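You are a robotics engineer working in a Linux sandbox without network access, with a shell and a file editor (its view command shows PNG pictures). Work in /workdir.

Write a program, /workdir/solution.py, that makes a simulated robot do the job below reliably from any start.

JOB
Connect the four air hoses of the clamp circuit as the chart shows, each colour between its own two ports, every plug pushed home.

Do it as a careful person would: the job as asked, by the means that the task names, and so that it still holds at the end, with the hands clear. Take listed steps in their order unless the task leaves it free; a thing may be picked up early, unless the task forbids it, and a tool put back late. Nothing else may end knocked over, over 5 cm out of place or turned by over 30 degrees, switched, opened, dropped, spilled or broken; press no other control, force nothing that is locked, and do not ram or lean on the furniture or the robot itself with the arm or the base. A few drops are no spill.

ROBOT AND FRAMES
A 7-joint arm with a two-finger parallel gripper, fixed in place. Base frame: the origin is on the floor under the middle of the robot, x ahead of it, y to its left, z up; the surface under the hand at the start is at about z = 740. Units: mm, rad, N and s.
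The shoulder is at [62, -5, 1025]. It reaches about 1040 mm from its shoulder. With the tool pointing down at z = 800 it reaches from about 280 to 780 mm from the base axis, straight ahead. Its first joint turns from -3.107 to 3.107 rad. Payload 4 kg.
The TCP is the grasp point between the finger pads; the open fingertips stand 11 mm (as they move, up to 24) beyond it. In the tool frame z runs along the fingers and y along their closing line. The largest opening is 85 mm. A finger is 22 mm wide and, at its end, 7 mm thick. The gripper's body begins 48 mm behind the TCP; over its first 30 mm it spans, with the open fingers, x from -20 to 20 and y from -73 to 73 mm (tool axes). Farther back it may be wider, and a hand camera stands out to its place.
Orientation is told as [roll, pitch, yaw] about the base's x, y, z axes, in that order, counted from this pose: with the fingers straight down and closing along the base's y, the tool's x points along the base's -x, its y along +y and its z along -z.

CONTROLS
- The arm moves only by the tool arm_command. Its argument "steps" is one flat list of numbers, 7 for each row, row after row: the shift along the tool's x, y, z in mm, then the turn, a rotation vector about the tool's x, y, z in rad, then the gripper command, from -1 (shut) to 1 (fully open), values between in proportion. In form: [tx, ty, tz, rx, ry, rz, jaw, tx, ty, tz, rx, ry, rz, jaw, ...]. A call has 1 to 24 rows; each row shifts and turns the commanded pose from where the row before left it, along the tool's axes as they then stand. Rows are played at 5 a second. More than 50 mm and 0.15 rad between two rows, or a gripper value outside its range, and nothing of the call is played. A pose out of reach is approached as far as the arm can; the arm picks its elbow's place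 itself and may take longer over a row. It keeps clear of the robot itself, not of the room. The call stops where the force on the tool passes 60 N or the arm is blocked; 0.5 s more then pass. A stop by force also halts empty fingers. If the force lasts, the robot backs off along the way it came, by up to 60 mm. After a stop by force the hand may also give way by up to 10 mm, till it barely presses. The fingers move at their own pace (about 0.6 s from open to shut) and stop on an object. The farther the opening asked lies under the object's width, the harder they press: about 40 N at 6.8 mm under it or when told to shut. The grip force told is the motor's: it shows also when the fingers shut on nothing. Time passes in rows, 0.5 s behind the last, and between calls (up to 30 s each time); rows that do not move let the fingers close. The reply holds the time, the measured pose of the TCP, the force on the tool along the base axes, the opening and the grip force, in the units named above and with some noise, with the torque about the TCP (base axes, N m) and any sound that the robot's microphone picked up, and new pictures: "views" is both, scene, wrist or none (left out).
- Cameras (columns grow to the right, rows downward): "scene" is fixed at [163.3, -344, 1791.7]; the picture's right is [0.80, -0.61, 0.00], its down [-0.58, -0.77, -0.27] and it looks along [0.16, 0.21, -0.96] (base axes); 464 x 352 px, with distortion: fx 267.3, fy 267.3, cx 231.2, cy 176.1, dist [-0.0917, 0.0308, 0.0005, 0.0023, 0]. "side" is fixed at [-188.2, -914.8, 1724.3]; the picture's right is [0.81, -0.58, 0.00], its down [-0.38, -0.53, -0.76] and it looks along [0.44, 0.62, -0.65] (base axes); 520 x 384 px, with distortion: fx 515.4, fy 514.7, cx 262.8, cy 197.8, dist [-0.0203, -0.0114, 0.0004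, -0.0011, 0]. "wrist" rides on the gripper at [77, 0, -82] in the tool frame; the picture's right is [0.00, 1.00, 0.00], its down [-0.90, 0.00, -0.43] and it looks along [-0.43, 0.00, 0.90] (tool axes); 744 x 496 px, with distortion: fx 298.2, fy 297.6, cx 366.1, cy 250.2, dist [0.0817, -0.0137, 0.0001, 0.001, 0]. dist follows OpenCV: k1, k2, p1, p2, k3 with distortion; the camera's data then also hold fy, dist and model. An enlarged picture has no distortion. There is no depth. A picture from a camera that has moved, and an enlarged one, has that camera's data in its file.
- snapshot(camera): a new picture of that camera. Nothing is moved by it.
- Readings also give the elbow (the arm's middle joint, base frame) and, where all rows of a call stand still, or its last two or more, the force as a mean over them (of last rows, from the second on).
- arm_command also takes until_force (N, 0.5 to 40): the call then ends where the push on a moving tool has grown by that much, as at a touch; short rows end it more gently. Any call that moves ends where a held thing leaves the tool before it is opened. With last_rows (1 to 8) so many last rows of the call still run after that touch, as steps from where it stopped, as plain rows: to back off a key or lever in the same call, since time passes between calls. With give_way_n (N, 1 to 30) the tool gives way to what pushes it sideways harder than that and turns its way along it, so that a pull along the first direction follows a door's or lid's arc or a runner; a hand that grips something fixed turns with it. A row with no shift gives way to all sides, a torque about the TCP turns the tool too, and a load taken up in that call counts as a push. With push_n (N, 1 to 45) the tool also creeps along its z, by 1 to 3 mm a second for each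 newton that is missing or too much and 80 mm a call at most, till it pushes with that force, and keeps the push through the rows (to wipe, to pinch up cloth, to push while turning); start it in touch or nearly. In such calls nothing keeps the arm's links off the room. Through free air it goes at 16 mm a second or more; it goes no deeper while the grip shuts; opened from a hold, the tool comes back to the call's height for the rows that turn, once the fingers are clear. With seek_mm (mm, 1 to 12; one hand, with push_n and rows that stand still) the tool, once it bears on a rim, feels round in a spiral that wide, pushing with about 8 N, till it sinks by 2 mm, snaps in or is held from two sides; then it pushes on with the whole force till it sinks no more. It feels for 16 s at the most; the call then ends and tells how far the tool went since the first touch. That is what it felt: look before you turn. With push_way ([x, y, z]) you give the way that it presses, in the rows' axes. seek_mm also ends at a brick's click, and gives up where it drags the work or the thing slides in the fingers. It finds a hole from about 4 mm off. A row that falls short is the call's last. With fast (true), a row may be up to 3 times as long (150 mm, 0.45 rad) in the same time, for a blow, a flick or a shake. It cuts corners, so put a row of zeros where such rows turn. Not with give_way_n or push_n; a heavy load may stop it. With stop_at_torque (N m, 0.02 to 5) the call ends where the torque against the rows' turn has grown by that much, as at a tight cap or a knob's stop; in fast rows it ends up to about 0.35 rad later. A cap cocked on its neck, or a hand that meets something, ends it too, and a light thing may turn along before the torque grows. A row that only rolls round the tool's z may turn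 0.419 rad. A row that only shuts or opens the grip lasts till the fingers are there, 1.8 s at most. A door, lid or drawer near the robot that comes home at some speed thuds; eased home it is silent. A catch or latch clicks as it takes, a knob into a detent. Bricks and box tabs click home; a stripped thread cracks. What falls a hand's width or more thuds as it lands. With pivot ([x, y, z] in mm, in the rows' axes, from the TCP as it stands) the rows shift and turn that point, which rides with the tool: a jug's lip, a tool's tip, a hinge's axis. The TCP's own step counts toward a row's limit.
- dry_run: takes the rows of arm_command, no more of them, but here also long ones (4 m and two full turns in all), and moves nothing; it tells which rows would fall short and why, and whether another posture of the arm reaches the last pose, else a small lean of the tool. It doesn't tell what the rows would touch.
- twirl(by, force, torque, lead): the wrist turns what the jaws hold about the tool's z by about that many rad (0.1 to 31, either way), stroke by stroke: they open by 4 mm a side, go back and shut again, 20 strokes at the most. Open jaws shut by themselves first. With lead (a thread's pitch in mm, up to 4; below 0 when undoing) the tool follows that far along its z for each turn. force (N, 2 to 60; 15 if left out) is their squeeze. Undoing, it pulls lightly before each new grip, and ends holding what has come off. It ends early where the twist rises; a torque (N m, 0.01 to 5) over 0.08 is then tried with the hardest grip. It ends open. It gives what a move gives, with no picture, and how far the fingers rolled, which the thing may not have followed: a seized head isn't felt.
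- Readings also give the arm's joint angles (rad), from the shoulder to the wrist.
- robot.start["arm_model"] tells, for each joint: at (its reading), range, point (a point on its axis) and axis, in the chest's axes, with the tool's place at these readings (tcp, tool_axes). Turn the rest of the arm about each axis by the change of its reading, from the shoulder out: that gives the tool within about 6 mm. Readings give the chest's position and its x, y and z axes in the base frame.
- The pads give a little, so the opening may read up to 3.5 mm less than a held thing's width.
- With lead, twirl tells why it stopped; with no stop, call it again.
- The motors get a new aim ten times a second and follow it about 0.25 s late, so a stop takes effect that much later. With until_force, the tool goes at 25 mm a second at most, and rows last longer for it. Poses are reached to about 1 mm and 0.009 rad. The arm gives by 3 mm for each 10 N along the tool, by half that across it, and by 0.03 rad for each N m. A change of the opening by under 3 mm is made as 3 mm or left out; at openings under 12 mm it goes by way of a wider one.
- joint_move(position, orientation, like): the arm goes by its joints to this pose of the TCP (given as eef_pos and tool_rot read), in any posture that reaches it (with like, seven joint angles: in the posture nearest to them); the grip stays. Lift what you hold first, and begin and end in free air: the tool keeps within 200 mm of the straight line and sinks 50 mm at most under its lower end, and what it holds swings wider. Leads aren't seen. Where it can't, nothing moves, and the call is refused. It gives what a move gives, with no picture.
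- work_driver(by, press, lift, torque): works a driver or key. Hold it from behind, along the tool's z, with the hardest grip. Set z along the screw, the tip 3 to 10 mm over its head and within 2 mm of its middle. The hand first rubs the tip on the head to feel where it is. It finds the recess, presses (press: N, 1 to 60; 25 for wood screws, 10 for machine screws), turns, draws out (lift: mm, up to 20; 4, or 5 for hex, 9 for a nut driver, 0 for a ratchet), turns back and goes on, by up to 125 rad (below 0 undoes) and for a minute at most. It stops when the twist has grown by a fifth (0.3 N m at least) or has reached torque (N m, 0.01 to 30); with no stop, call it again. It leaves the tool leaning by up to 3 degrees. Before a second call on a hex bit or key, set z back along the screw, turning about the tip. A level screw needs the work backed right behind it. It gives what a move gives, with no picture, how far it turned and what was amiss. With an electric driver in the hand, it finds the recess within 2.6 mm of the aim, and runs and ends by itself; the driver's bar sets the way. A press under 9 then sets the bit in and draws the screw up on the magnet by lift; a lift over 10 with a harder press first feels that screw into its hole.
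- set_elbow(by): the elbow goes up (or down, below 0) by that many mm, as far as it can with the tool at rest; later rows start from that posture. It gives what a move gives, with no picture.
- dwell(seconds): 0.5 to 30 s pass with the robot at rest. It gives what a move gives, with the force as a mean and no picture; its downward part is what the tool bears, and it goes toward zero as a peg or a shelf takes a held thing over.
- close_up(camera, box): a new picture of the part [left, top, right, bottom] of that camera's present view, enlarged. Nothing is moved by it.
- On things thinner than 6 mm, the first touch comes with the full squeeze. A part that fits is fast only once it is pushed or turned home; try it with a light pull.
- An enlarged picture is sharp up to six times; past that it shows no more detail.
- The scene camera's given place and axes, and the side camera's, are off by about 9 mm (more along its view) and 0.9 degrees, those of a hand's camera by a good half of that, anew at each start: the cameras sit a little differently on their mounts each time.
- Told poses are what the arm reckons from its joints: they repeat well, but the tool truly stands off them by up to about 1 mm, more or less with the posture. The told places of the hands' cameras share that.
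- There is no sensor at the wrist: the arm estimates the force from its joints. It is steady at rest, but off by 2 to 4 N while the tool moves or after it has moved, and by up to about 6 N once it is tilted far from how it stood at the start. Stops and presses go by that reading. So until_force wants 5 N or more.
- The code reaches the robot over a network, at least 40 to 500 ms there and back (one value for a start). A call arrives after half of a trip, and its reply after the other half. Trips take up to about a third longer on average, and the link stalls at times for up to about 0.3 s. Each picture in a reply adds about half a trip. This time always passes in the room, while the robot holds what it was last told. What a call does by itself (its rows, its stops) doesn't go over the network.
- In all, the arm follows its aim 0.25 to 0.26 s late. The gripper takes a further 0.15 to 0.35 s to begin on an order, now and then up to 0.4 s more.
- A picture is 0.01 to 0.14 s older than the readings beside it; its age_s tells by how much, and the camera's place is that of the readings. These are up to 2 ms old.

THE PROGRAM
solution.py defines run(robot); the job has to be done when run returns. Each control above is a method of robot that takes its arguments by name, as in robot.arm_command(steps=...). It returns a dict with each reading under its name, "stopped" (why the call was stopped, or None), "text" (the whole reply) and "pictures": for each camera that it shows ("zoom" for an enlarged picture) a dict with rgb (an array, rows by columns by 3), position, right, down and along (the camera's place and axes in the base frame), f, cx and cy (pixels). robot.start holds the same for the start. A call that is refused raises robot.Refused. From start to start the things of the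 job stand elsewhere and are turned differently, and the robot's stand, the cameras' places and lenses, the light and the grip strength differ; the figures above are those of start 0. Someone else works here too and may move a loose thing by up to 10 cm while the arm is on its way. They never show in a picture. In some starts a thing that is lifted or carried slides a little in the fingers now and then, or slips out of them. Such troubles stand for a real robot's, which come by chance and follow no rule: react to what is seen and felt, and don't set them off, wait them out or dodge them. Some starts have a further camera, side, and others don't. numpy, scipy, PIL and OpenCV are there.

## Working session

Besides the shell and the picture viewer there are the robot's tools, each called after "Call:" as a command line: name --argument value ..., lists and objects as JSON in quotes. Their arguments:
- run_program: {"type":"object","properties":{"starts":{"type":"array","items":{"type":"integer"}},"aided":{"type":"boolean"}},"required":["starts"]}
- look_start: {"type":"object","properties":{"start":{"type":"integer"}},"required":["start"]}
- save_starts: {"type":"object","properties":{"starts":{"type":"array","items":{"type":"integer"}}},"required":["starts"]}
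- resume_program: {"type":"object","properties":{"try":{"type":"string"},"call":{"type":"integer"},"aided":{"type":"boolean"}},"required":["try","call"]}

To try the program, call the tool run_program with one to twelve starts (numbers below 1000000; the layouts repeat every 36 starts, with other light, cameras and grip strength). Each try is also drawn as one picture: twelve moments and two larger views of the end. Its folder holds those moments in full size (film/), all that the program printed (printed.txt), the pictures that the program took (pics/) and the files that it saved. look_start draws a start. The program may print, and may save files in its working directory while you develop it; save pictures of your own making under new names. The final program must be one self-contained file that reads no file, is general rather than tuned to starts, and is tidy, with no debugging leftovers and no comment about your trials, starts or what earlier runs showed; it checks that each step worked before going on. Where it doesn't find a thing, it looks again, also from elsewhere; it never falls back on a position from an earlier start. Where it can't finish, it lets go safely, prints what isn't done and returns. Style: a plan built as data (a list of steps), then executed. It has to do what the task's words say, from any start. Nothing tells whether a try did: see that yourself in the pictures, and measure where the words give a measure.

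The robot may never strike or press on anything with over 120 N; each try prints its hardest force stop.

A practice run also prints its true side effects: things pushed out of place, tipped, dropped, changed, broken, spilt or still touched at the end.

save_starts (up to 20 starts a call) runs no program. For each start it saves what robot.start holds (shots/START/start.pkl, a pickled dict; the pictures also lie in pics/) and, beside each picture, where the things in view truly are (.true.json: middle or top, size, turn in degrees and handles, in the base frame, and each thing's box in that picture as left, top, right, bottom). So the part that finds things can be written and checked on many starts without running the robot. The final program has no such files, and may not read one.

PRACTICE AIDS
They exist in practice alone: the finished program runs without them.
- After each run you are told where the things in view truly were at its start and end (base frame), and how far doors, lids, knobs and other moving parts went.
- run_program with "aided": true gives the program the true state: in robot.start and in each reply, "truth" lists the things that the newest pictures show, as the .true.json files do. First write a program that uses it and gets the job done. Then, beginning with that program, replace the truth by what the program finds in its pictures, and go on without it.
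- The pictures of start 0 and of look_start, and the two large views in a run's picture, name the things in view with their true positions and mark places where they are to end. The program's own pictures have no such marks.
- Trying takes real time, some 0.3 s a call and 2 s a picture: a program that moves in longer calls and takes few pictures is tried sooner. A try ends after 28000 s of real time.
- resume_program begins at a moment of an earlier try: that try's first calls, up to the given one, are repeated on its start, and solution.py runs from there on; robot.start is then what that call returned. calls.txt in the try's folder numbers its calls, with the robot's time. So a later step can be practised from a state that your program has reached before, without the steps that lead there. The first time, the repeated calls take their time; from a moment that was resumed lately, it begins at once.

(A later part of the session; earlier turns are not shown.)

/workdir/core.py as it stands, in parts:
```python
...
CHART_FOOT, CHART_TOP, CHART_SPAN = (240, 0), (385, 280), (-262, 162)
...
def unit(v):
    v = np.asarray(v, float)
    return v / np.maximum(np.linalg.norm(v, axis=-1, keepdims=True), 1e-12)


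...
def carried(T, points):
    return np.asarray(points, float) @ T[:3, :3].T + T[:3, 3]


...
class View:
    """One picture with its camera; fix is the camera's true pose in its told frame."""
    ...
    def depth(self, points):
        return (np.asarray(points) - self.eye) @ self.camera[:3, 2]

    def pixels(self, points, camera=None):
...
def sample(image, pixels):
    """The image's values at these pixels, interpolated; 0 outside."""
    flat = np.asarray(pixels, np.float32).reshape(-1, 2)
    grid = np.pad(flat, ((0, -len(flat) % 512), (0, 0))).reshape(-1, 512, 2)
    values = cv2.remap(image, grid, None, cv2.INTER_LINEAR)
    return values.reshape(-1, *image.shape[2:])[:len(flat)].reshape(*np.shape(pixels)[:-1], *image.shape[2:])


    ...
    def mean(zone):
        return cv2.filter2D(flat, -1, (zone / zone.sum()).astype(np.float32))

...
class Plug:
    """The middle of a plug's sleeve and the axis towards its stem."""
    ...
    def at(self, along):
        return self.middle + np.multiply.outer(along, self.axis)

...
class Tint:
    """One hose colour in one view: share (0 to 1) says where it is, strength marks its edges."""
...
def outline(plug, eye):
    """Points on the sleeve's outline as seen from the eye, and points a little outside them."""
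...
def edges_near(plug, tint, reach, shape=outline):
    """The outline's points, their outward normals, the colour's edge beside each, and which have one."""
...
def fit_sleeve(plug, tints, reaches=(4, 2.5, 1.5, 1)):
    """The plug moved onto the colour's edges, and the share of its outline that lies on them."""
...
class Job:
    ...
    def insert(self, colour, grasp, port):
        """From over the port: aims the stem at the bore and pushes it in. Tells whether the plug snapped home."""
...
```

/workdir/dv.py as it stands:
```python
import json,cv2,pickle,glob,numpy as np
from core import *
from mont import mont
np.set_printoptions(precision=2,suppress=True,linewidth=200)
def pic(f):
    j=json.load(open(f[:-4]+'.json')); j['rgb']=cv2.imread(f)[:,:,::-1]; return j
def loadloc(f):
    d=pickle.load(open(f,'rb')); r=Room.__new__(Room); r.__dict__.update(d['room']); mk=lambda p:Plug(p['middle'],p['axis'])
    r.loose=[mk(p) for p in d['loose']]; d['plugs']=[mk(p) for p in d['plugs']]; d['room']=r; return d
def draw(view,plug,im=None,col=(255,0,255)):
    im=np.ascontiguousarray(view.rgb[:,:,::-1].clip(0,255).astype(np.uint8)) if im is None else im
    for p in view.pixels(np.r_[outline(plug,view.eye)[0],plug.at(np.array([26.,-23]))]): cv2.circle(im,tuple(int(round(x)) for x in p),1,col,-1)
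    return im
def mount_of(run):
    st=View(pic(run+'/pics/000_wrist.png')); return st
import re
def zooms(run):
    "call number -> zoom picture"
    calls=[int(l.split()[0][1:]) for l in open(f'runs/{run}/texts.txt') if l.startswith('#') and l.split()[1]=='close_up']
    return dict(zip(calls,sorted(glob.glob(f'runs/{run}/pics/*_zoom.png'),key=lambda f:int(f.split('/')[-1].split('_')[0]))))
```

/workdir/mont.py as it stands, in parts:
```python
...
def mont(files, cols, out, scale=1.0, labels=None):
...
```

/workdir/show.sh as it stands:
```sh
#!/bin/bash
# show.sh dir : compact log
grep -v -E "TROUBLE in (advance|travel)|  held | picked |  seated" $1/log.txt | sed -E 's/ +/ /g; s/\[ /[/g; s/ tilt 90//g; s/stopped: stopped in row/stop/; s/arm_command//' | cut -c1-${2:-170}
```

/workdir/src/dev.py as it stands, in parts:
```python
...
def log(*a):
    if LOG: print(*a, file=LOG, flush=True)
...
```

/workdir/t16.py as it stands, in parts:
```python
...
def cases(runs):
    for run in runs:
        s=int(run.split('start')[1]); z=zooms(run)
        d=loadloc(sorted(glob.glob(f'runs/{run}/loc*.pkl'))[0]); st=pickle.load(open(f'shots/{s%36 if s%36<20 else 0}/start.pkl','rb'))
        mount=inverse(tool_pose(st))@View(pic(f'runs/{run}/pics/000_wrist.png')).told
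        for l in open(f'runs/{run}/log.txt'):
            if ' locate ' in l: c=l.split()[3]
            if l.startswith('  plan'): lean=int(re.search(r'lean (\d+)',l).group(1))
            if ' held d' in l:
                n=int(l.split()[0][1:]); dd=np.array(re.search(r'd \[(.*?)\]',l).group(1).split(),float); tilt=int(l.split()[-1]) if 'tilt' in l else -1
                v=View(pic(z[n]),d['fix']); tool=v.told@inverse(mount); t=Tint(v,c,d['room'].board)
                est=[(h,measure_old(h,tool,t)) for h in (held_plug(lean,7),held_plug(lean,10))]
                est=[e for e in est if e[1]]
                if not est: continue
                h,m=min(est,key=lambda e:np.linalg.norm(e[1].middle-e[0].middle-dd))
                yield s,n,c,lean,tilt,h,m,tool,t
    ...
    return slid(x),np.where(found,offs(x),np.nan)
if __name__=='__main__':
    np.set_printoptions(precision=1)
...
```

```bash
cd /workdir && ls start0/pics runs | head -80 && ./show.sh runs/018_start1 | grep -v "^ leg" | head -80
```

```text
runs:
002_start1
003_start0
004_start5
005_start5
006_start0
007_start0
008_start0
009_start0
010_start1
010_start12
010_start14
010_start16
010_start18
010_start19
010_start4
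010_start6
011_start1
012_start1
013_start1
014_start1
015_start1
015_start14
015_start6
016_start1
016_start14
016_start6
017_start1
017_start12
017_start14
017_start18
017_start19
017_start6
018_start1
018_start14
018_start18
018_start6

start0/pics:
000_scene.json
000_scene.png
000_side.json
000_side.png
000_wrist.json
000_wrist.png
#15 48s True board [380. -379.9 740.2] -45.0 fix [8.3 0.2 9.4] {'red': array([-14., 273.]), 'yellow': array([-71., -374.]), 'green': array([150., 274.]), 'blue': array([1
#23 69s locate yellow ['[-106.4 -351.1 7.5] h56 t0 err [0.2 0.2 0.7]', '[-36.2 -397. 7.5] h57 t0 err [0.4 1.1 0.7]'] others 0
 plan OUT az 75 from [-106.4 -351.1 7.5] h56 t0 lean 35 cost 0.2 spot [-106.2 -316.3 7.5] h-125 t0
#61 147s press True depth 13.2 peak 28
#73 171s locate yellow ['[-64. -297.7 7.5] h-157 t0 err [0. 0.2 -1.3] tilt 85'] others 0
 plan PUSH az -90 from [-64. -297.7 7.5] h-157 t0 lean 45 cost 0.8 spot None
 #77 TROUBLE in pick the plug is not seen where it was
#88 206s locate yellow ['[-62.8 -300.2 7.5] h-154 t0 err [0.1 0.6 -1.3] tilt 83'] others 0
 plan PUSH az -120 from [-62.8 -300.2 7.5] h-154 t0 lean 45 cost 1.6 spot None
#130 275s press True depth 20.5 peak 48
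#142 298s inspect yellow [False, True] [[1.0, -165.0, 70.0], [84.0, -100.0, 71.0]]
#149 309s locate yellow ['[0.7 -164.8 68.4] h-121 t-88 err [0. -0. -2.9] tilt 1'] others 0
 plan OUT az -135 from [0.7 -164.8 68.4] h-121 t-88 lean 35 cost 0.6 spot None
 #157  {'until_force': 15.0} stop 1: the force on the tool changed by as much as was aske [] [248.2, -496.5, 824.1] F [0.8, 0.1, 1.1] w 15.5
 #158 TROUBLE in carry it caught on something
 #159  {'until_force': 15.0} stop 1: the force on the tool changed by as much as was aske [] [248.5, -496.5, 824.2] F [0.2, 0.5, 1.3] w 15.5
#168 347s locate yellow ['[0.8 -164.6 70.5] h-29 t-87 err [0.3 0. -0.8] tilt 1'] others 0
#175 359s inspect yellow [False, False] [[1.0, -165.0, 70.0], [84.0, -100.0, 71.0]]
#182 370s locate yellow ['[83.9 -100. 69.9] h72 t-89 err [-0.2 0.1 -2.4] tilt 1', '[1.1 -164.9 74.4] h148 t84 err [0.3 -0.2 6.1] tilt 1'] others 1
#189 382s locate yellow ['[0.9 -165.1 69.9] h-17 t-89 err [0. -0.3 -1.5] tilt 1'] others 1
#196 394s inspect yellow [True, True] [[1.0, -165.0, 70.0], [84.0, -100.0, 71.0]]
#203 412s locate blue ['[149. -236.1 7.5] h73 t0 err [-0. 0.4 0.7]', '[228.4 -261.5 7.5] h73 t0 err [-0.7 1.4 0.7]'] others 0
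 plan SHIFT from [112.3 -362.1 2.5] h103 t0 stub 131 lean 110 cost 1.9 spot [-50. -330. 7.5] h30 t0
#232 492s locate blue ['[-49.2 -332.1 7.5] h28 t0 err [0.1 0.5 -0.3]', '[-48.6 -364.2 7.5] h-6 t0 err [0.3 0.6 -0.3] tilt 93'] others 0
 plan SHIFT from [-49.2 -332.1 7.5] h28 t0 lean 110 cost 0.9 spot [5. -330. 7.5] h30 t0
#258 549s locate blue ['[-9.7 -361.9 7.5] h-24 t0 err [0. 0.5 -0.3] tilt 91', '[3.1 -331. 7.5] h27 t0 err [-0.2 1.3 -0.3] tilt 88'] others 0
 plan AIR az 150 from [3.1 -331. 7.5] h27 t0 lean 45 cost 0.9 spot [-118.6 250.7 7.5] h135 t0
#295 647s press True depth 13.4 peak 22
#306 668s locate blue ['[-74.1 181.8 7.5] h123 t0 err [-0.7 0.6 -0.3] tilt 85'] others 1
 plan P az 135 from [-74.1 181.8 7.5] h123 t0 lean 55 cost 1.3 spot None
#344 729s press True depth 13.5 peak 44
#355 750s inspect blue [True, True] [[13.0, 120.0, 70.0], [0.0, -0.0, 70.0]]
#362 768s locate green ['[138.5 219.2 7.5] h-56 t0 err [-0.4 -0.1 0.7]', '[209. 264.2 7.5] h-55 t0 err [-0.7 0.9 0.7]'] others 1
 plan PULL az 165 from [138.5 219.2 7.5] h-56 t0 lean 45 cost 0.5 spot [190. -346.6 7.5] h-55 t0
#393 858s press False depth 0.1 peak 15
#400 866s press False depth -0.2 peak 15
#406 874s press False depth -0.1 peak 16
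#414 883s press False depth -0.1 peak 15
#421 892s press False depth -0.1 peak 17
#428 900s press False depth -0.1 peak 18
#434 908s press False depth 0.0 peak 14
#450 928s press True depth 12.7 peak 29
#462 959s locate green ['[166.8 -333.3 7.5] h-95 t0 err [-0.6 0.5 -0.3]'] others 0
 plan B az -90 from [166.8 -333.3 7.5] h-95 t0 lean 35 cost 0.4 spot None
#491 1013s press True depth 12.7 peak 20
#501 1031s inspect green [True, True] [[85.0, -195.0, 70.0], [65.0, -26.0, 70.0]]
#507 1045s locate red ['[-53.2 260.9 7.5] h-73 t0 err [0.1 0. 0.7]', '[26.7 285.3 7.5] h-73 t0 err [-1.2 0.9 0.7]'] others 0
 plan IN az 120 from [-53.2 260.9 7.5] h-73 t0 lean 35 cost 0.3 spot [-106.2 -261.4 7.5] h-125 t0
#541 1127s press True depth 13.1 peak 20
#553 1151s locate red ['[-123.8 -236.8 9.6] h-154 t-7 err [-0.3 0.5 0.6] tilt 80'] others 0
 plan SHIFT from [-123.8 -236.8 9.6] h-154 t-7 lean 90 cost 0.2 spot [-105. -240. 7.5] h-90 t0
#580 1206s locate red ['[-107.7 -240.1 7.5] h-103 t0 err [-0.1 0.5 0.7]'] others 0
 plan A az 105 from [-107.7 -240.1 7.5] h-103 t0 lean 45 cost 0.5 spot None
#617 1272s press True depth 14.9 peak 40
#628 1292s inspect red [True, True] [[1.0, -110.0, 70.0], [64.0, 26.0, 70.0]]
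#635 1307s inspect yellow [False, True] [[1.0, -165.0, 70.0], [84.0, -100.0, 71.0]]
#642 1319s locate yellow ['[0.1 -165. 69. ] h-30 t-89 err [-0.5 0.2 -2.3] tilt 1'] others 0
#649 1332s inspect yellow [False, True] [[1.0, -165.0, 70.0], [84.0, -100.0, 71.0]]
#656 1344s locate yellow ['[0.3 -164.8 69.5] h-62 t-88 err [-0.2 0.2 -1.8] tilt 1'] others 1
#663 1357s inspect yellow [True, True] [[1.0, -165.0, 70.0], [84.0, -100.0, 71.0]]
#669 1367s inspect blue [True, True] [[13.0, 120.0, 70.0], [0.0, -0.0, 70.0]]
#675 1380s inspect green [True, True] [[85.0, -195.0, 70.0], [65.0, -26.0, 70.0]]
#681 1391s inspect red [True, True] [[1.0, -110.0, 70.0], [64.0, 26.0, 70.0]]
calls 684 cpu 79
```

View /workdir/start0/pics/000_side.png

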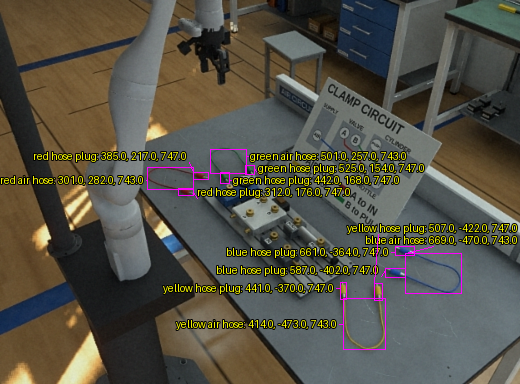

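```bash
cd /workdir && ls runs/018_start1/pics | head -30; ls v | tail -30; cat mont.py
```

```text
000_scene.json
000_scene.png
000_side.json
000_side.png
000_wrist.json
000_wrist.png
003_wrist.json
003_wrist.png
005_wrist.json
005_wrist.png
008_wrist.json
008_wrist.png
012_wrist.json
012_wrist.png
015_wrist.json
015_wrist.png
017_wrist.json
017_wrist.png
020_wrist.json
020_wrist.png
023_zoom.json
023_zoom.png
027_zoom.json
027_zoom.png
031_zoom.json
031_zoom.png
038_zoom.json
038_zoom.png
044_scene.json
044_scene.png
a.png
b.png
scene.png
side.png
wrist.png
import cv2, numpy as np, sys
def mont(files, cols, out, scale=1.0, labels=None):
    ims=[]
    for i,f in enumerate(files):
        im=cv2.imread(f) if isinstance(f,str) else f.copy()
        if scale!=1: im=cv2.resize(im,None,fx=scale,fy=scale,interpolation=cv2.INTER_AREA if scale<1 else cv2.INTER_CUBIC)
        if labels: cv2.putText(im,str(labels[i]),(4,18),0,0.6,(0,255,255),2)
        ims.append(im)
    h=max(i.shape[0] for i in ims); w=max(i.shape[1] for i in ims)
    rows=(len(ims)+cols-1)//cols
    M=np.zeros((rows*h,cols*w,3),np.uint8)
    for k,im in enumerate(ims):
        r,c=divmod(k,cols); M[r*h:r*h+im.shape[0],c*w:c*w+im.shape[1]]=im
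    cv2.imwrite(out,M)
```

```bash
cd /workdir && python3 -c "
from mont import mont
r='runs/018_start1/pics/'
mont([r+'003_wrist.png',r+'005_wrist.png',r+'012_wrist.png',r+'017_wrist.png'],2,'v/a.png',0.9)"
```

```text
(no output)
```

View /workdir/v/a.png

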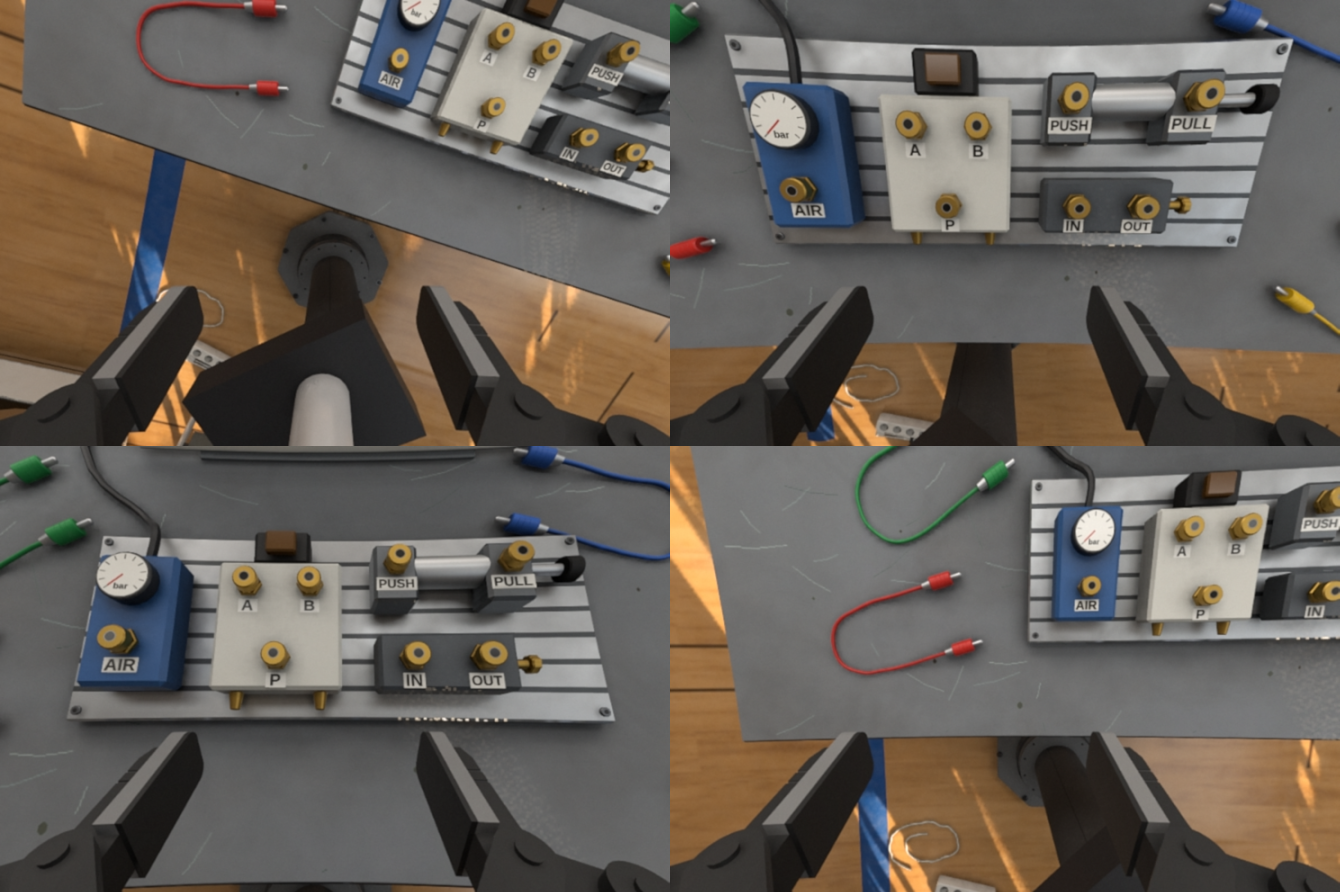

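```bash
cd /workdir && cat > t17.py <<'E'
from dv import *
ims=[]
for run in ['018_start1','018_start6','018_start14','018_start18']:
    d=loadloc(sorted(glob.glob(f'runs/{run}/loc*.pkl'))[0]); board=d['room'].board
    for cam in ('scene','side'):
        try: v=View(pic(f'runs/{run}/pics/000_{cam}.png'))
        except Exception: continue
        u,s=np.meshgrid(np.arange(190,-290,-1.0),np.arange(340,-20,-1.0))
        al=unit(np.subtract(CHART_TOP,CHART_FOOT))
        P=np.stack([CHART_FOOT[0]+s*al[0],u,s*al[1]],-1)
        ims.append(sample(v.rgb,v.pixels(carried(board,P)))[:,:,::-1].clip(0,255).astype(np.uint8))
mont(ims[:6],3,'v/a.png')
E
python3 t17.py
```

```text
(no output)
```

View /workdir/v/a.png

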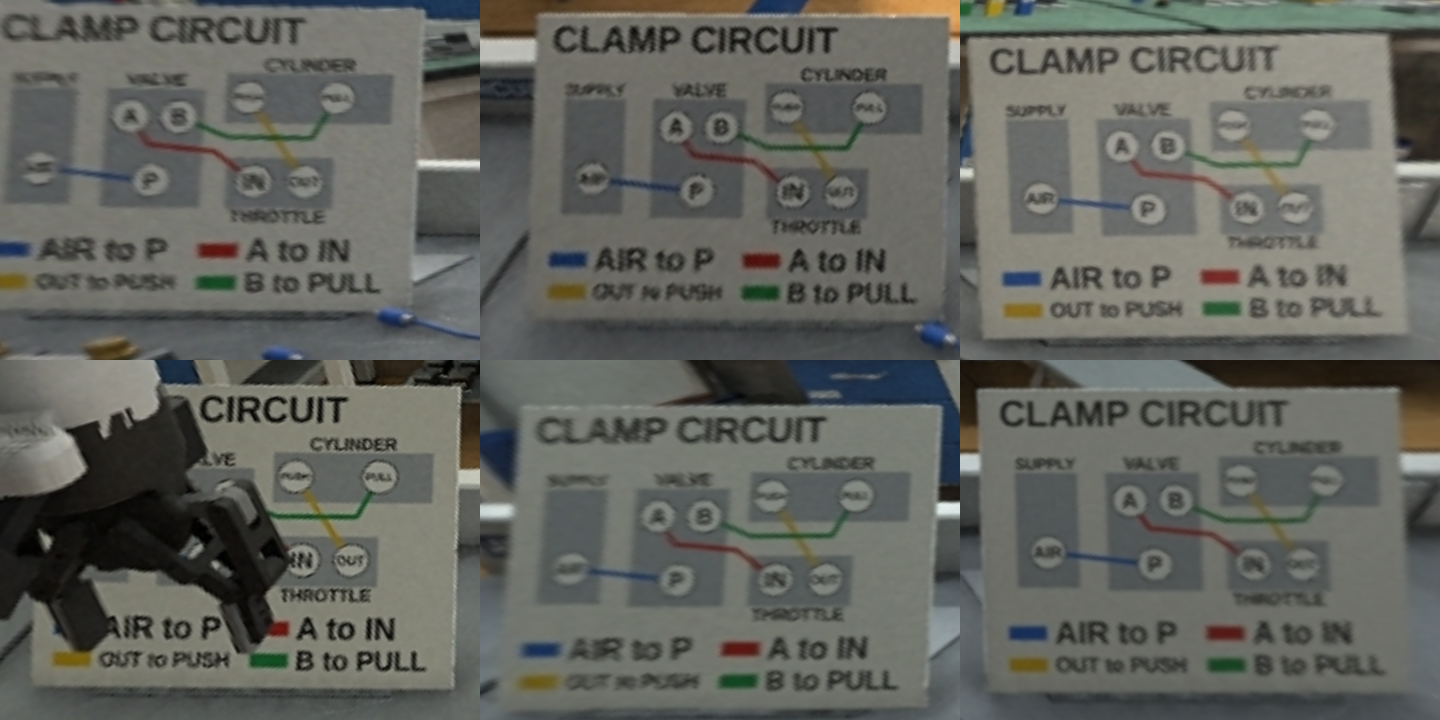

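```bash
cd /workdir && for s in 18 14; do echo == $s; ./show.sh runs/018_start$s 150 | grep -v "^ leg" | grep -v -E "inspect.*True, True" ; done
```

```text
== 18
#17 42s True board [437.3 -50. 740.3] 0.0 fix [1.7 5. -9.2] {'red': array([-0., 281.]), 'yellow': array([22., -327.]), 'green': array([131., 249.]), '
#24 59s locate yellow ['[-12.4 -350.6 7.5] h123 t0 err [-0.8 0.6 0.8]', '[57.5 -303.7 7.5] h124 t0 err [-0.9 0.5 0.8]'] others 1
 plan SHIFT from [-12.4 -350.6 7.5] h123 t0 lean 90 cost 0.3 spot [5. -330. 7.5] h30 t0
 #43  {'until_force': 8} stop 5: the force on the tool changed by as much as was aske [] [442.5, -381.1, 773.6] F [0.7, -1.3, -0.3] w 14.8
#51 120s locate yellow ['[33.2 -321.3 7.5] h62 t0 err [-0.7 -1. 0.8]', '[2.1 -326.1 7.5] h30 t0 err [-1.2 -0.4 0.8]'] others 1
 plan OUT az 75 from [2.1 -326.1 7.5] h30 t0 lean 35 cost 0.8 spot [-32.1 -347.1 7.5] h-100 t0
#88 192s press True depth 13.6 peak 22
#101 218s locate yellow ['[-23. -314.5 10. ] h-61 t-13 err [-0.9 0.2 0.9] tilt 80'] others 0
 plan PUSH az -75 from [-23. -314.5 10. ] h-61 t-13 lean 45 cost 0.4 spot None
#129 267s press True depth 13.8 peak 21
#146 303s locate blue ['[127.7 -354.5 7.5] h70 t0 err [-1.4 -0. 0.8]', '[206.4 -383.6 7.5] h68 t0 err [-0.6 -0.2 0.8]'] others 0
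 plan SHIFT from [127.7 -354.5 7.5] h70 t0 lean 90 cost 0.2 spot [115. -330. 7.5] h30 t0
#174 364s locate blue ['[115.5 -329.7 7.5] h30 t0 err [-0.8 0. 0.8]', '[180.9 -382. 7.5] h27 t0 err [-1.4 0.7 0.8]'] others 0
 plan AIR az -105 from [115.5 -329.7 7.5] h30 t0 lean 35 cost 0.4 spot [-106.9 261.7 7.5] h130 t0
#212 455s press True depth 13.9 peak 22
#223 474s locate blue ['[-117.4 237.7 7.5] h166 t0 err [0.4 0. 0.8]'] others 1
 plan P az -30 from [-117.4 237.7 7.5] h166 t0 lean 35 cost 0.3 spot None
#252 529s press True depth 13.1 peak 17
#270 560s locate green ['[132.8 249.7 7.5] h-83 t0 err [-0.8 0.2 0.8]', '[216. 259. 7.5] h-82 t0 err [-0.5 -0.5 0.8]'] others 2
 plan PULL az 180 from [132.8 249.7 7.5] h-83 t0 lean 35 cost 0.3 spot [147.2 -368.8 7.5] h-70 t0
#311 665s press True depth 13.6 peak 34
#323 694s locate green ['[123.1 -368.6 7.5] h-107 t0 err [-0.9 -0. 0.8]'] others 0
 plan B az 75 from [123.1 -368.6 7.5] h-107 t0 lean 35 cost 0.3 spot None
#352 748s press True depth 13.7 peak 20
#370 780s locate red ['[-41.2 279. 7.5] h-88 t0 err [0.1 -0.5 0.8]', '[42.5 282.3 7.5] h-87 t0 err [-0.2 -0.2 0.8]'] others 0
 plan IN az 75 from [-41.2 279. 7.5] h-88 t0 lean 35 cost 0.2 spot [-118.9 -251.7 7.5] h-130 t0
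#408 866s press True depth 12.2 peak 24
#419 884s locate red ['[-111.2 -224. 7.5] h-176 t0 err [-1.3 -0.1 -1.2] tilt 82'] others 0
 plan SHIFT from [-111.2 -224. 7.5] h-176 t0 lean 90 cost 0.3 spot [-105. -240. 7.5] h150 t0
#446 937s locate red ['[-106.4 -238.1 7.5] h169 t0 err [-1.5 0.1 -1.2] tilt 81'] others 0
 plan SHIFT from [-106.4 -238.1 7.5] h169 t0 lean 90 cost 0.3 spot [-105. -240. 7.5] h150 t0
#474 994s locate red ['[-107.1 -238.5 7.5] h172 t0 err [-1.2 -0.3 -1.2] tilt 81'] others 0
 plan SHIFT from [-107.1 -238.5 7.5] h172 t0 lean 45 cost 0.6 spot [-105. -15. 7.5] h60 t0
#504 1063s locate red ['[-76.7 -68.4 7.5] h84 t0 err [-0.2 0.1 -0.2]'] others 0
 plan SHIFT from [-76.7 -68.4 7.5] h84 t0 lean 90 cost 1.0 spot [-105. -105. 7.5] h90 t0
530 REFUSED joint_move it found no way there; nothing moved
#535 1127s locate red ['[-105. -105.2 7.5] h97 t0 err [-0.8 -0.8 -0.2]'] others 0
 plan A az 90 from [-105. -105.2 7.5] h97 t0 lean 45 cost 0.6 spot None
#565 1180s press True depth 13.6 peak 21
calls 603 cpu 71
== 14
#17 46s True board [488. -99.7 741.1] -0.0 fix [3.8 2.8 6.8] {'red': array([-32., 258.]), 'yellow': array([-91., -334.]), 'green': array([106., 240.])
#25 67s locate yellow ['[-129.4 -353.8 7.5] h116 t0 err [-0.2 -0.1 1.6]', '[-53.3 -316.9 7.5] h116 t0 err [0.9 0.9 1.6]'] others 0
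 plan SHIFT from [-53.3 -316.9 7.5] h116 t0 lean 90 cost 0.3 spot [-50. -330. 7.5] h30 t0
#52 129s locate yellow ['[-141.4 -325.9 7.5] h53 t0 err [0.4 0.7 1.6]', '[-53.2 -332.4 7.5] h58 t0 err [0.5 0.2 1.6]'] others 1
 plan OUT az 60 from [-141.4 -325.9 7.5] h53 t0 lean 35 cost 0.3 spot [-63.3 -338.8 7.5] h-110 t0
#87 204s press True depth 12.5 peak 19
#97 225s locate yellow ['[-51.5 -309. 7.5] h-74 t0 err [-0.2 -0.1 1.6]'] others 1
 plan PUSH az -105 from [-51.5 -309. 7.5] h-74 t0 lean 45 cost 0.5 spot None
#126 279s press True depth 11.7 peak 26
#136 298s inspect yellow [True, False] [[0.0, -165.0, 69.0], [84.0, -100.0, 69.0]]
#157 340s locate yellow ['[83.9 -99.5 69.2] h-26 t-84 err [0. 0.8 -1.2] tilt 1'] others 1
#170 365s locate blue ['[108.4 -309. 7.5] h103 t0 err [-0. -0.2 1.6]', '[190.5 -290.4 7.5] h100 t0 err [0.2 0.4 1.6]'] others 0
 plan SHIFT from [108.4 -309. 7.5] h103 t0 lean 90 cost 0.2 spot [60. -375. 7.5] h-0 t0
#198 434s locate blue ['[101.7 -346.3 7.5] h54 t0 err [0.5 0.3 0.6] tilt 93', '[58.8 -375. 7.5] h-8 t0 err [0.1 0.1 -1.4] tilt 92'] others 0
 plan AIR az 165 from [58.8 -375. 7.5] h-8 t0 lean 35 cost 0.2 spot [-106.9 261.5 7.5] h130 t0
#233 535s press True depth 13.3 peak 24
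#244 555s locate blue ['[-96.8 251.8 7.5] h150 t0 err [-0. -0.1 -1.4] tilt 80'] others 2
 plan SHIFT from [-44.6 222.5 13.7] h152 t3 stub 60 lean 90 cost 0.8 spot [115. 280. 7.5] h60 t0
#274 627s locate blue ['[97.3 284.5 10.6] h92 t-18 err [0.3 0.3 1.2] tilt 75'] others 3
 plan P az -75 from [97.3 284.5 10.6] h92 t-18 lean 35 cost 0.1 spot None
#306 687s press True depth 12.7 peak 31
#322 717s locate green ['[60.8 245.9 7.5] h-98 t0 err [0.6 0.8 1.6]', '[148.8 236.3 7.5] h-93 t0 err [-0.3 0.1 1.6]'] others 1
 plan PULL az 135 from [60.8 245.9 7.5] h-98 t0 lean 35 cost 0.6 spot [20.8 -368.6 7.5] h-110 t0
#362 821s press True depth 13.6 peak 26
#375 848s locate green ['[5. -348.9 7.5] h-146 t0 err [0.6 0.6 1.6]'] others 0
 plan B az 60 from [5. -348.9 7.5] h-146 t0 lean 35 cost 0.9 spot None
#406 907s press True depth 12.9 peak 20
#423 939s locate red ['[-73.6 261.8 7.5] h-95 t0 err [0.3 0.7 1.6]', '[9.9 254.7 7.5] h-93 t0 err [0.8 0.5 1.6]'] others 0
 plan IN az -180 from [-73.6 261.8 7.5] h-95 t0 lean 35 cost 0.2 spot [-118.8 -251.6 7.5] h-130 t0
#460 1038s press True depth 13.1 peak 22
#471 1060s locate red ['[-146.4 -250.2 9.8] h-134 t-17 err [0.5 0.1 0.4] tilt 75'] others 0
 plan A az 75 from [-146.4 -250.2 9.8] h-134 t-17 lean 35 cost 0.1 spot None
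#500 1119s press True depth 13.0 peak 18
calls 539 cpu 64
```

```bash
cd /workdir && cat > t18.py <<'E'
from dv import *
C={'yellow':('OUT','PUSH'),'blue':('AIR','P'),'green':('B','PULL'),'red':('A','IN')}
def cases(runs):
    for run in runs:
        z=zooms(run); d=loadloc(sorted(glob.glob(f'runs/{run}/loc*.pkl'))[0])
        for l in open(f'runs/{run}/log.txt'):
            if ' inspect ' in l and 'TROUBLE' not in l:
                n=int(l.split()[0][1:]); c=l.split()[3]
                ks=[k for k in z if k<=n][-3:]
                yield run,n,c,d['room'],[Tint(View(pic(z[k]),d['fix']),c,d['room'].board) for k in ks]
def height(home,tints):
    hs=np.arange(-3,10.1,0.5); sc=[]
    for h in hs:
        p=Plug(home.at(-h),home.axis); s=0
        for t in tints:
            *_,found,off=edges_near(p,t,1.5)
            s+=np.mean(found*np.exp(-(off/0.6)**2))
        sc.append(s/len(tints))
    return hs[np.argmax(sc)],max(sc)
if __name__=='__main__':
  for run,n,c,room,tints in cases(['018_start1','018_start6','018_start14','018_start18']):
    o=[]
    for port in C[c]:
        home=room.home(port); p,q=fit_sleeve(Plug(home.at(-2),home.axis),tints)
        o.append('%s free %.1f q%.2f | 1d %.1f %.2f'%(port,p.middle[2]-home.middle[2],q,*height(home,tints)))
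    print(run[4:],n,c,*o,sep='   ')
E
time python3 t18.py
```

```text
start1   142   yellow   OUT free 3.9 q0.65 | 1d -3.0 0.34   PUSH free 1.7 q0.71 | 1d 1.0 0.35
start1   175   yellow   OUT free 4.8 q0.70 | 1d -3.0 0.30   PUSH free 3.2 q0.66 | 1d 1.5 0.36
start1   196   yellow   OUT free 0.8 q0.62 | 1d -3.0 0.34   PUSH free 2.8 q0.68 | 1d 1.0 0.36
start1   355   blue   AIR free -0.2 q0.76 | 1d -1.5 0.54   P free -0.1 q0.74 | 1d -1.0 0.55
start1   501   green   B free 0.1 q0.75 | 1d -1.5 0.52   PULL free -0.8 q0.71 | 1d -1.0 0.34
start1   628   red   A free -1.1 q0.49 | 1d 1.5 0.23   IN free 0.2 q0.60 | 1d 2.5 0.26
start1   635   yellow   OUT free 7.3 q0.60 | 1d -2.5 0.37   PUSH free 2.2 q0.57 | 1d 2.5 0.35
start1   649   yellow   OUT free 7.6 q0.55 | 1d -2.5 0.35   PUSH free 2.6 q0.66 | 1d 2.0 0.38
start1   663   yellow   OUT free -2.9 q0.63 | 1d -3.0 0.34   PUSH free 1.9 q0.73 | 1d 3.0 0.39
start1   669   blue   AIR free 0.2 q0.80 | 1d -1.0 0.59   P free -0.2 q0.76 | 1d -0.5 0.52
start1   675   green   B free -0.2 q0.60 | 1d -2.0 0.40   PULL free -1.8 q0.60 | 1d -0.5 0.30
start1   681   red   A free -0.3 q0.49 | 1d 2.0 0.26   IN free -0.8 q0.55 | 1d 2.0 0.25
start6   113   yellow   OUT free -0.9 q0.77 | 1d -3.0 0.52   PUSH free 1.6 q0.74 | 1d -3.0 0.45
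start6   305   blue   AIR free 0.2 q0.77 | 1d -1.0 0.49   P free 1.2 q0.74 | 1d 0.0 0.55
start6   407   green   B free -0.2 q0.78 | 1d -1.5 0.51   PULL free 0.5 q0.67 | 1d -1.5 0.39
start6   543   red   A free -1.4 q0.59 | 1d 3.5 0.29   IN free -1.1 q0.63 | 1d -1.5 0.25
start6   549   yellow   OUT free -1.1 q0.72 | 1d -2.5 0.48   PUSH free 1.9 q0.58 | 1d 2.0 0.36
start6   555   blue   AIR free 0.3 q0.70 | 1d -1.5 0.45   P free 0.8 q0.64 | 1d 2.5 0.40
start6   561   green   B free -0.2 q0.79 | 1d -1.0 0.51   PULL free 1.1 q0.62 | 1d -1.5 0.39
start6   567   red   A free 0.6 q0.57 | 1d 5.0 0.36   IN free -0.8 q0.64 | 1d -0.5 0.29
start14   136   yellow   OUT free -2.4 q0.57 | 1d 4.0 0.37   PUSH free 4.8 q0.54 | 1d 1.0 0.24
start14   164   yellow   OUT free -3.4 q0.62 | 1d 5.5 0.31   PUSH free 3.8 q0.49 | 1d -3.0 0.20
start14   316   blue   AIR free -0.5 q0.70 | 1d -1.5 0.47   P free 0.2 q0.78 | 1d -2.0 0.53
start14   417   green   B free -0.9 q0.76 | 1d -2.5 0.50   PULL free -1.7 q0.72 | 1d -1.5 0.38
start14   511   red   A free -1.9 q0.47 | 1d 1.5 0.22   IN free -2.8 q0.50 | 1d -1.0 0.23
start14   517   yellow   OUT free -3.4 q0.62 | 1d 3.0 0.36   PUSH free 2.3 q0.39 | 1d -3.0 0.14
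start14   524   blue   AIR free -0.5 q0.71 | 1d -1.5 0.53   P free 0.9 q0.75 | 1d -1.0 0.51
start14   530   green   B free -2.2 q0.68 | 1d -2.5 0.43   PULL free -2.5 q0.67 | 1d -1.0 0.36
start14   536   red   A free -2.8 q0.47 | 1d 1.5 0.21   IN free -1.9 q0.53 | 1d 1.0 0.24
start18   139   yellow   OUT free -1.1 q0.72 | 1d -1.5 0.47   PUSH free 2.4 q0.72 | 1d -2.5 0.30
start18   262   blue   AIR free 0.1 q0.82 | 1d -0.5 0.55   P free 0.5 q0.82 | 1d 0.5 0.58
start18   363   green   B free 0.3 q0.74 | 1d -1.5 0.51   PULL free -1.0 q0.62 | 1d -1.5 0.35
start18   576   red   A free 0.9 q0.61 | 1d -1.5 0.27   IN free 2.1 q0.64 | 1d 1.0 0.34
start18   582   yellow   OUT free 0.3 q0.76 | 1d -1.0 0.44   PUSH free 1.9 q0.71 | 1d -3.0 0.36
start18   588   blue   AIR free -0.1 q0.76 | 1d -0.5 0.54   P free 1.3 q0.84 | 1d 0.0 0.53
start18   594   green   B free 0.1 q0.77 | 1d -1.5 0.49   PULL free 1.5 q0.63 | 1d -0.5 0.40
start18   600   red   A free -1.5 q0.53 | 1d -0.5 0.25   IN free 1.6 q0.72 | 1d 3.0 0.33
real	0m13.256s
user	0m12.788s
sys	0m0.305s
```

```bash
cd /workdir && cat > t19.py <<'E'
from t18 import *
def upper(plug,eye):
    p,o=outline(plug,eye); keep=(p-plug.middle)@plug.axis<5
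    return p[keep],o[keep]
def rise(home,tints,shape=outline):
    x=np.array([0,0,2.])
    for reach in (2.5,1.5,1):
        plug=Plug(home.middle+x,home.axis)
        seen=[(t.view,*edges_near(plug,t,reach,shape)[:4]) for t in tints]
        def misses(d):
            return np.concatenate([np.sum((v.pixels(p[f]+d)-e[f])*n[f],axis=1)*v.depth(plug.middle)/v.f[0] for v,p,n,e,f in seen]+[(x+d)*[.3,.3,.02]])
        x=x+least_squares(misses,np.zeros(3),loss='cauchy',f_scale=.2*reach,diff_step=1e-4).x
    return x
R=[]
for run,n,c,room,tints in cases(['018_start1','018_start6','018_start14','018_start18']):
    o=[]
    for port in C[c]:
        home=room.home(port); a,b=rise(home,tints),rise(home,tints,upper); R.append((a[2],b[2]))
        o.append('%s %.1f | %.1f'%(port,a[2],b[2]))
    if c in('yellow','red'): print(run[4:],n,c,*o,sep='   ')
print(np.mean(R,0),np.std(R,0),np.max(R,0))
E
time python3 t19.py
python3 - <<'E'
import sys; sys.path.insert(0,'/workdir')
from t18 import *
ims=[]
for run,n,c,room,tints in cases(['018_start1']):
    if n in (635,):
        for t in tints:
            im=None
            for port in C[c]: im=draw(t.view,room.home(port),im)
            m=(np.repeat(t.share[...,None],3,2)*255).astype(np.uint8)
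            px=t.view.pixels(room.home('OUT').middle).astype(int)
            sl=np.s_[max(0,px[1]-50):px[1]+50,max(0,px[0]-60):px[0]+60]
            ims+= [np.vstack([im[sl],m[sl]])]
mont(ims,3,'/workdir/v/a.png',3)
E
```

```text
start1   142   yellow   OUT -0.5 | 5.3   PUSH 0.7 | 3.6
start1   175   yellow   OUT 0.5 | 4.1   PUSH 2.6 | 4.8
start1   196   yellow   OUT -1.7 | 3.2   PUSH 0.6 | 3.7
start1   628   red   A -0.7 | 0.1   IN -1.8 | 3.8
start1   635   yellow   OUT -2.0 | 4.1   PUSH 3.4 | 3.7
start1   649   yellow   OUT -1.7 | 4.8   PUSH 1.1 | 3.2
start1   663   yellow   OUT -1.8 | 4.3   PUSH 2.2 | 4.0
start1   681   red   A -1.6 | 0.7   IN -1.8 | 3.3
start6   113   yellow   OUT -2.4 | 2.6   PUSH 0.2 | 2.5
start6   543   red   A -2.3 | 4.2   IN -1.8 | 1.5
start6   549   yellow   OUT -2.3 | 2.8   PUSH -0.3 | 3.9
start6   567   red   A 0.2 | 2.8   IN -1.8 | 3.3
start14   136   yellow   OUT -3.2 | 6.7   PUSH 0.1 | 2.1
start14   164   yellow   OUT -3.8 | 7.2   PUSH 3.5 | 4.0
start14   511   red   A -5.4 | 1.5   IN -7.1 | 0.7
start14   517   yellow   OUT -3.8 | 7.1   PUSH -0.8 | 3.6
start14   536   red   A -5.2 | 1.5   IN -7.3 | 1.4
start18   139   yellow   OUT -1.5 | 2.5   PUSH 0.4 | 3.0
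start18   576   red   A -3.1 | 3.6   IN 1.5 | 3.5
start18   582   yellow   OUT -2.1 | 2.7   PUSH -1.7 | 3.4
start18   600   red   A -2.6 | 3.1   IN 0.8 | 3.5
[-1.01  4.13] [1.95 3.25] [ 3.51 20.9 ]
real	0m10.832s
user	0m9.862s
sys	0m0.256s
```

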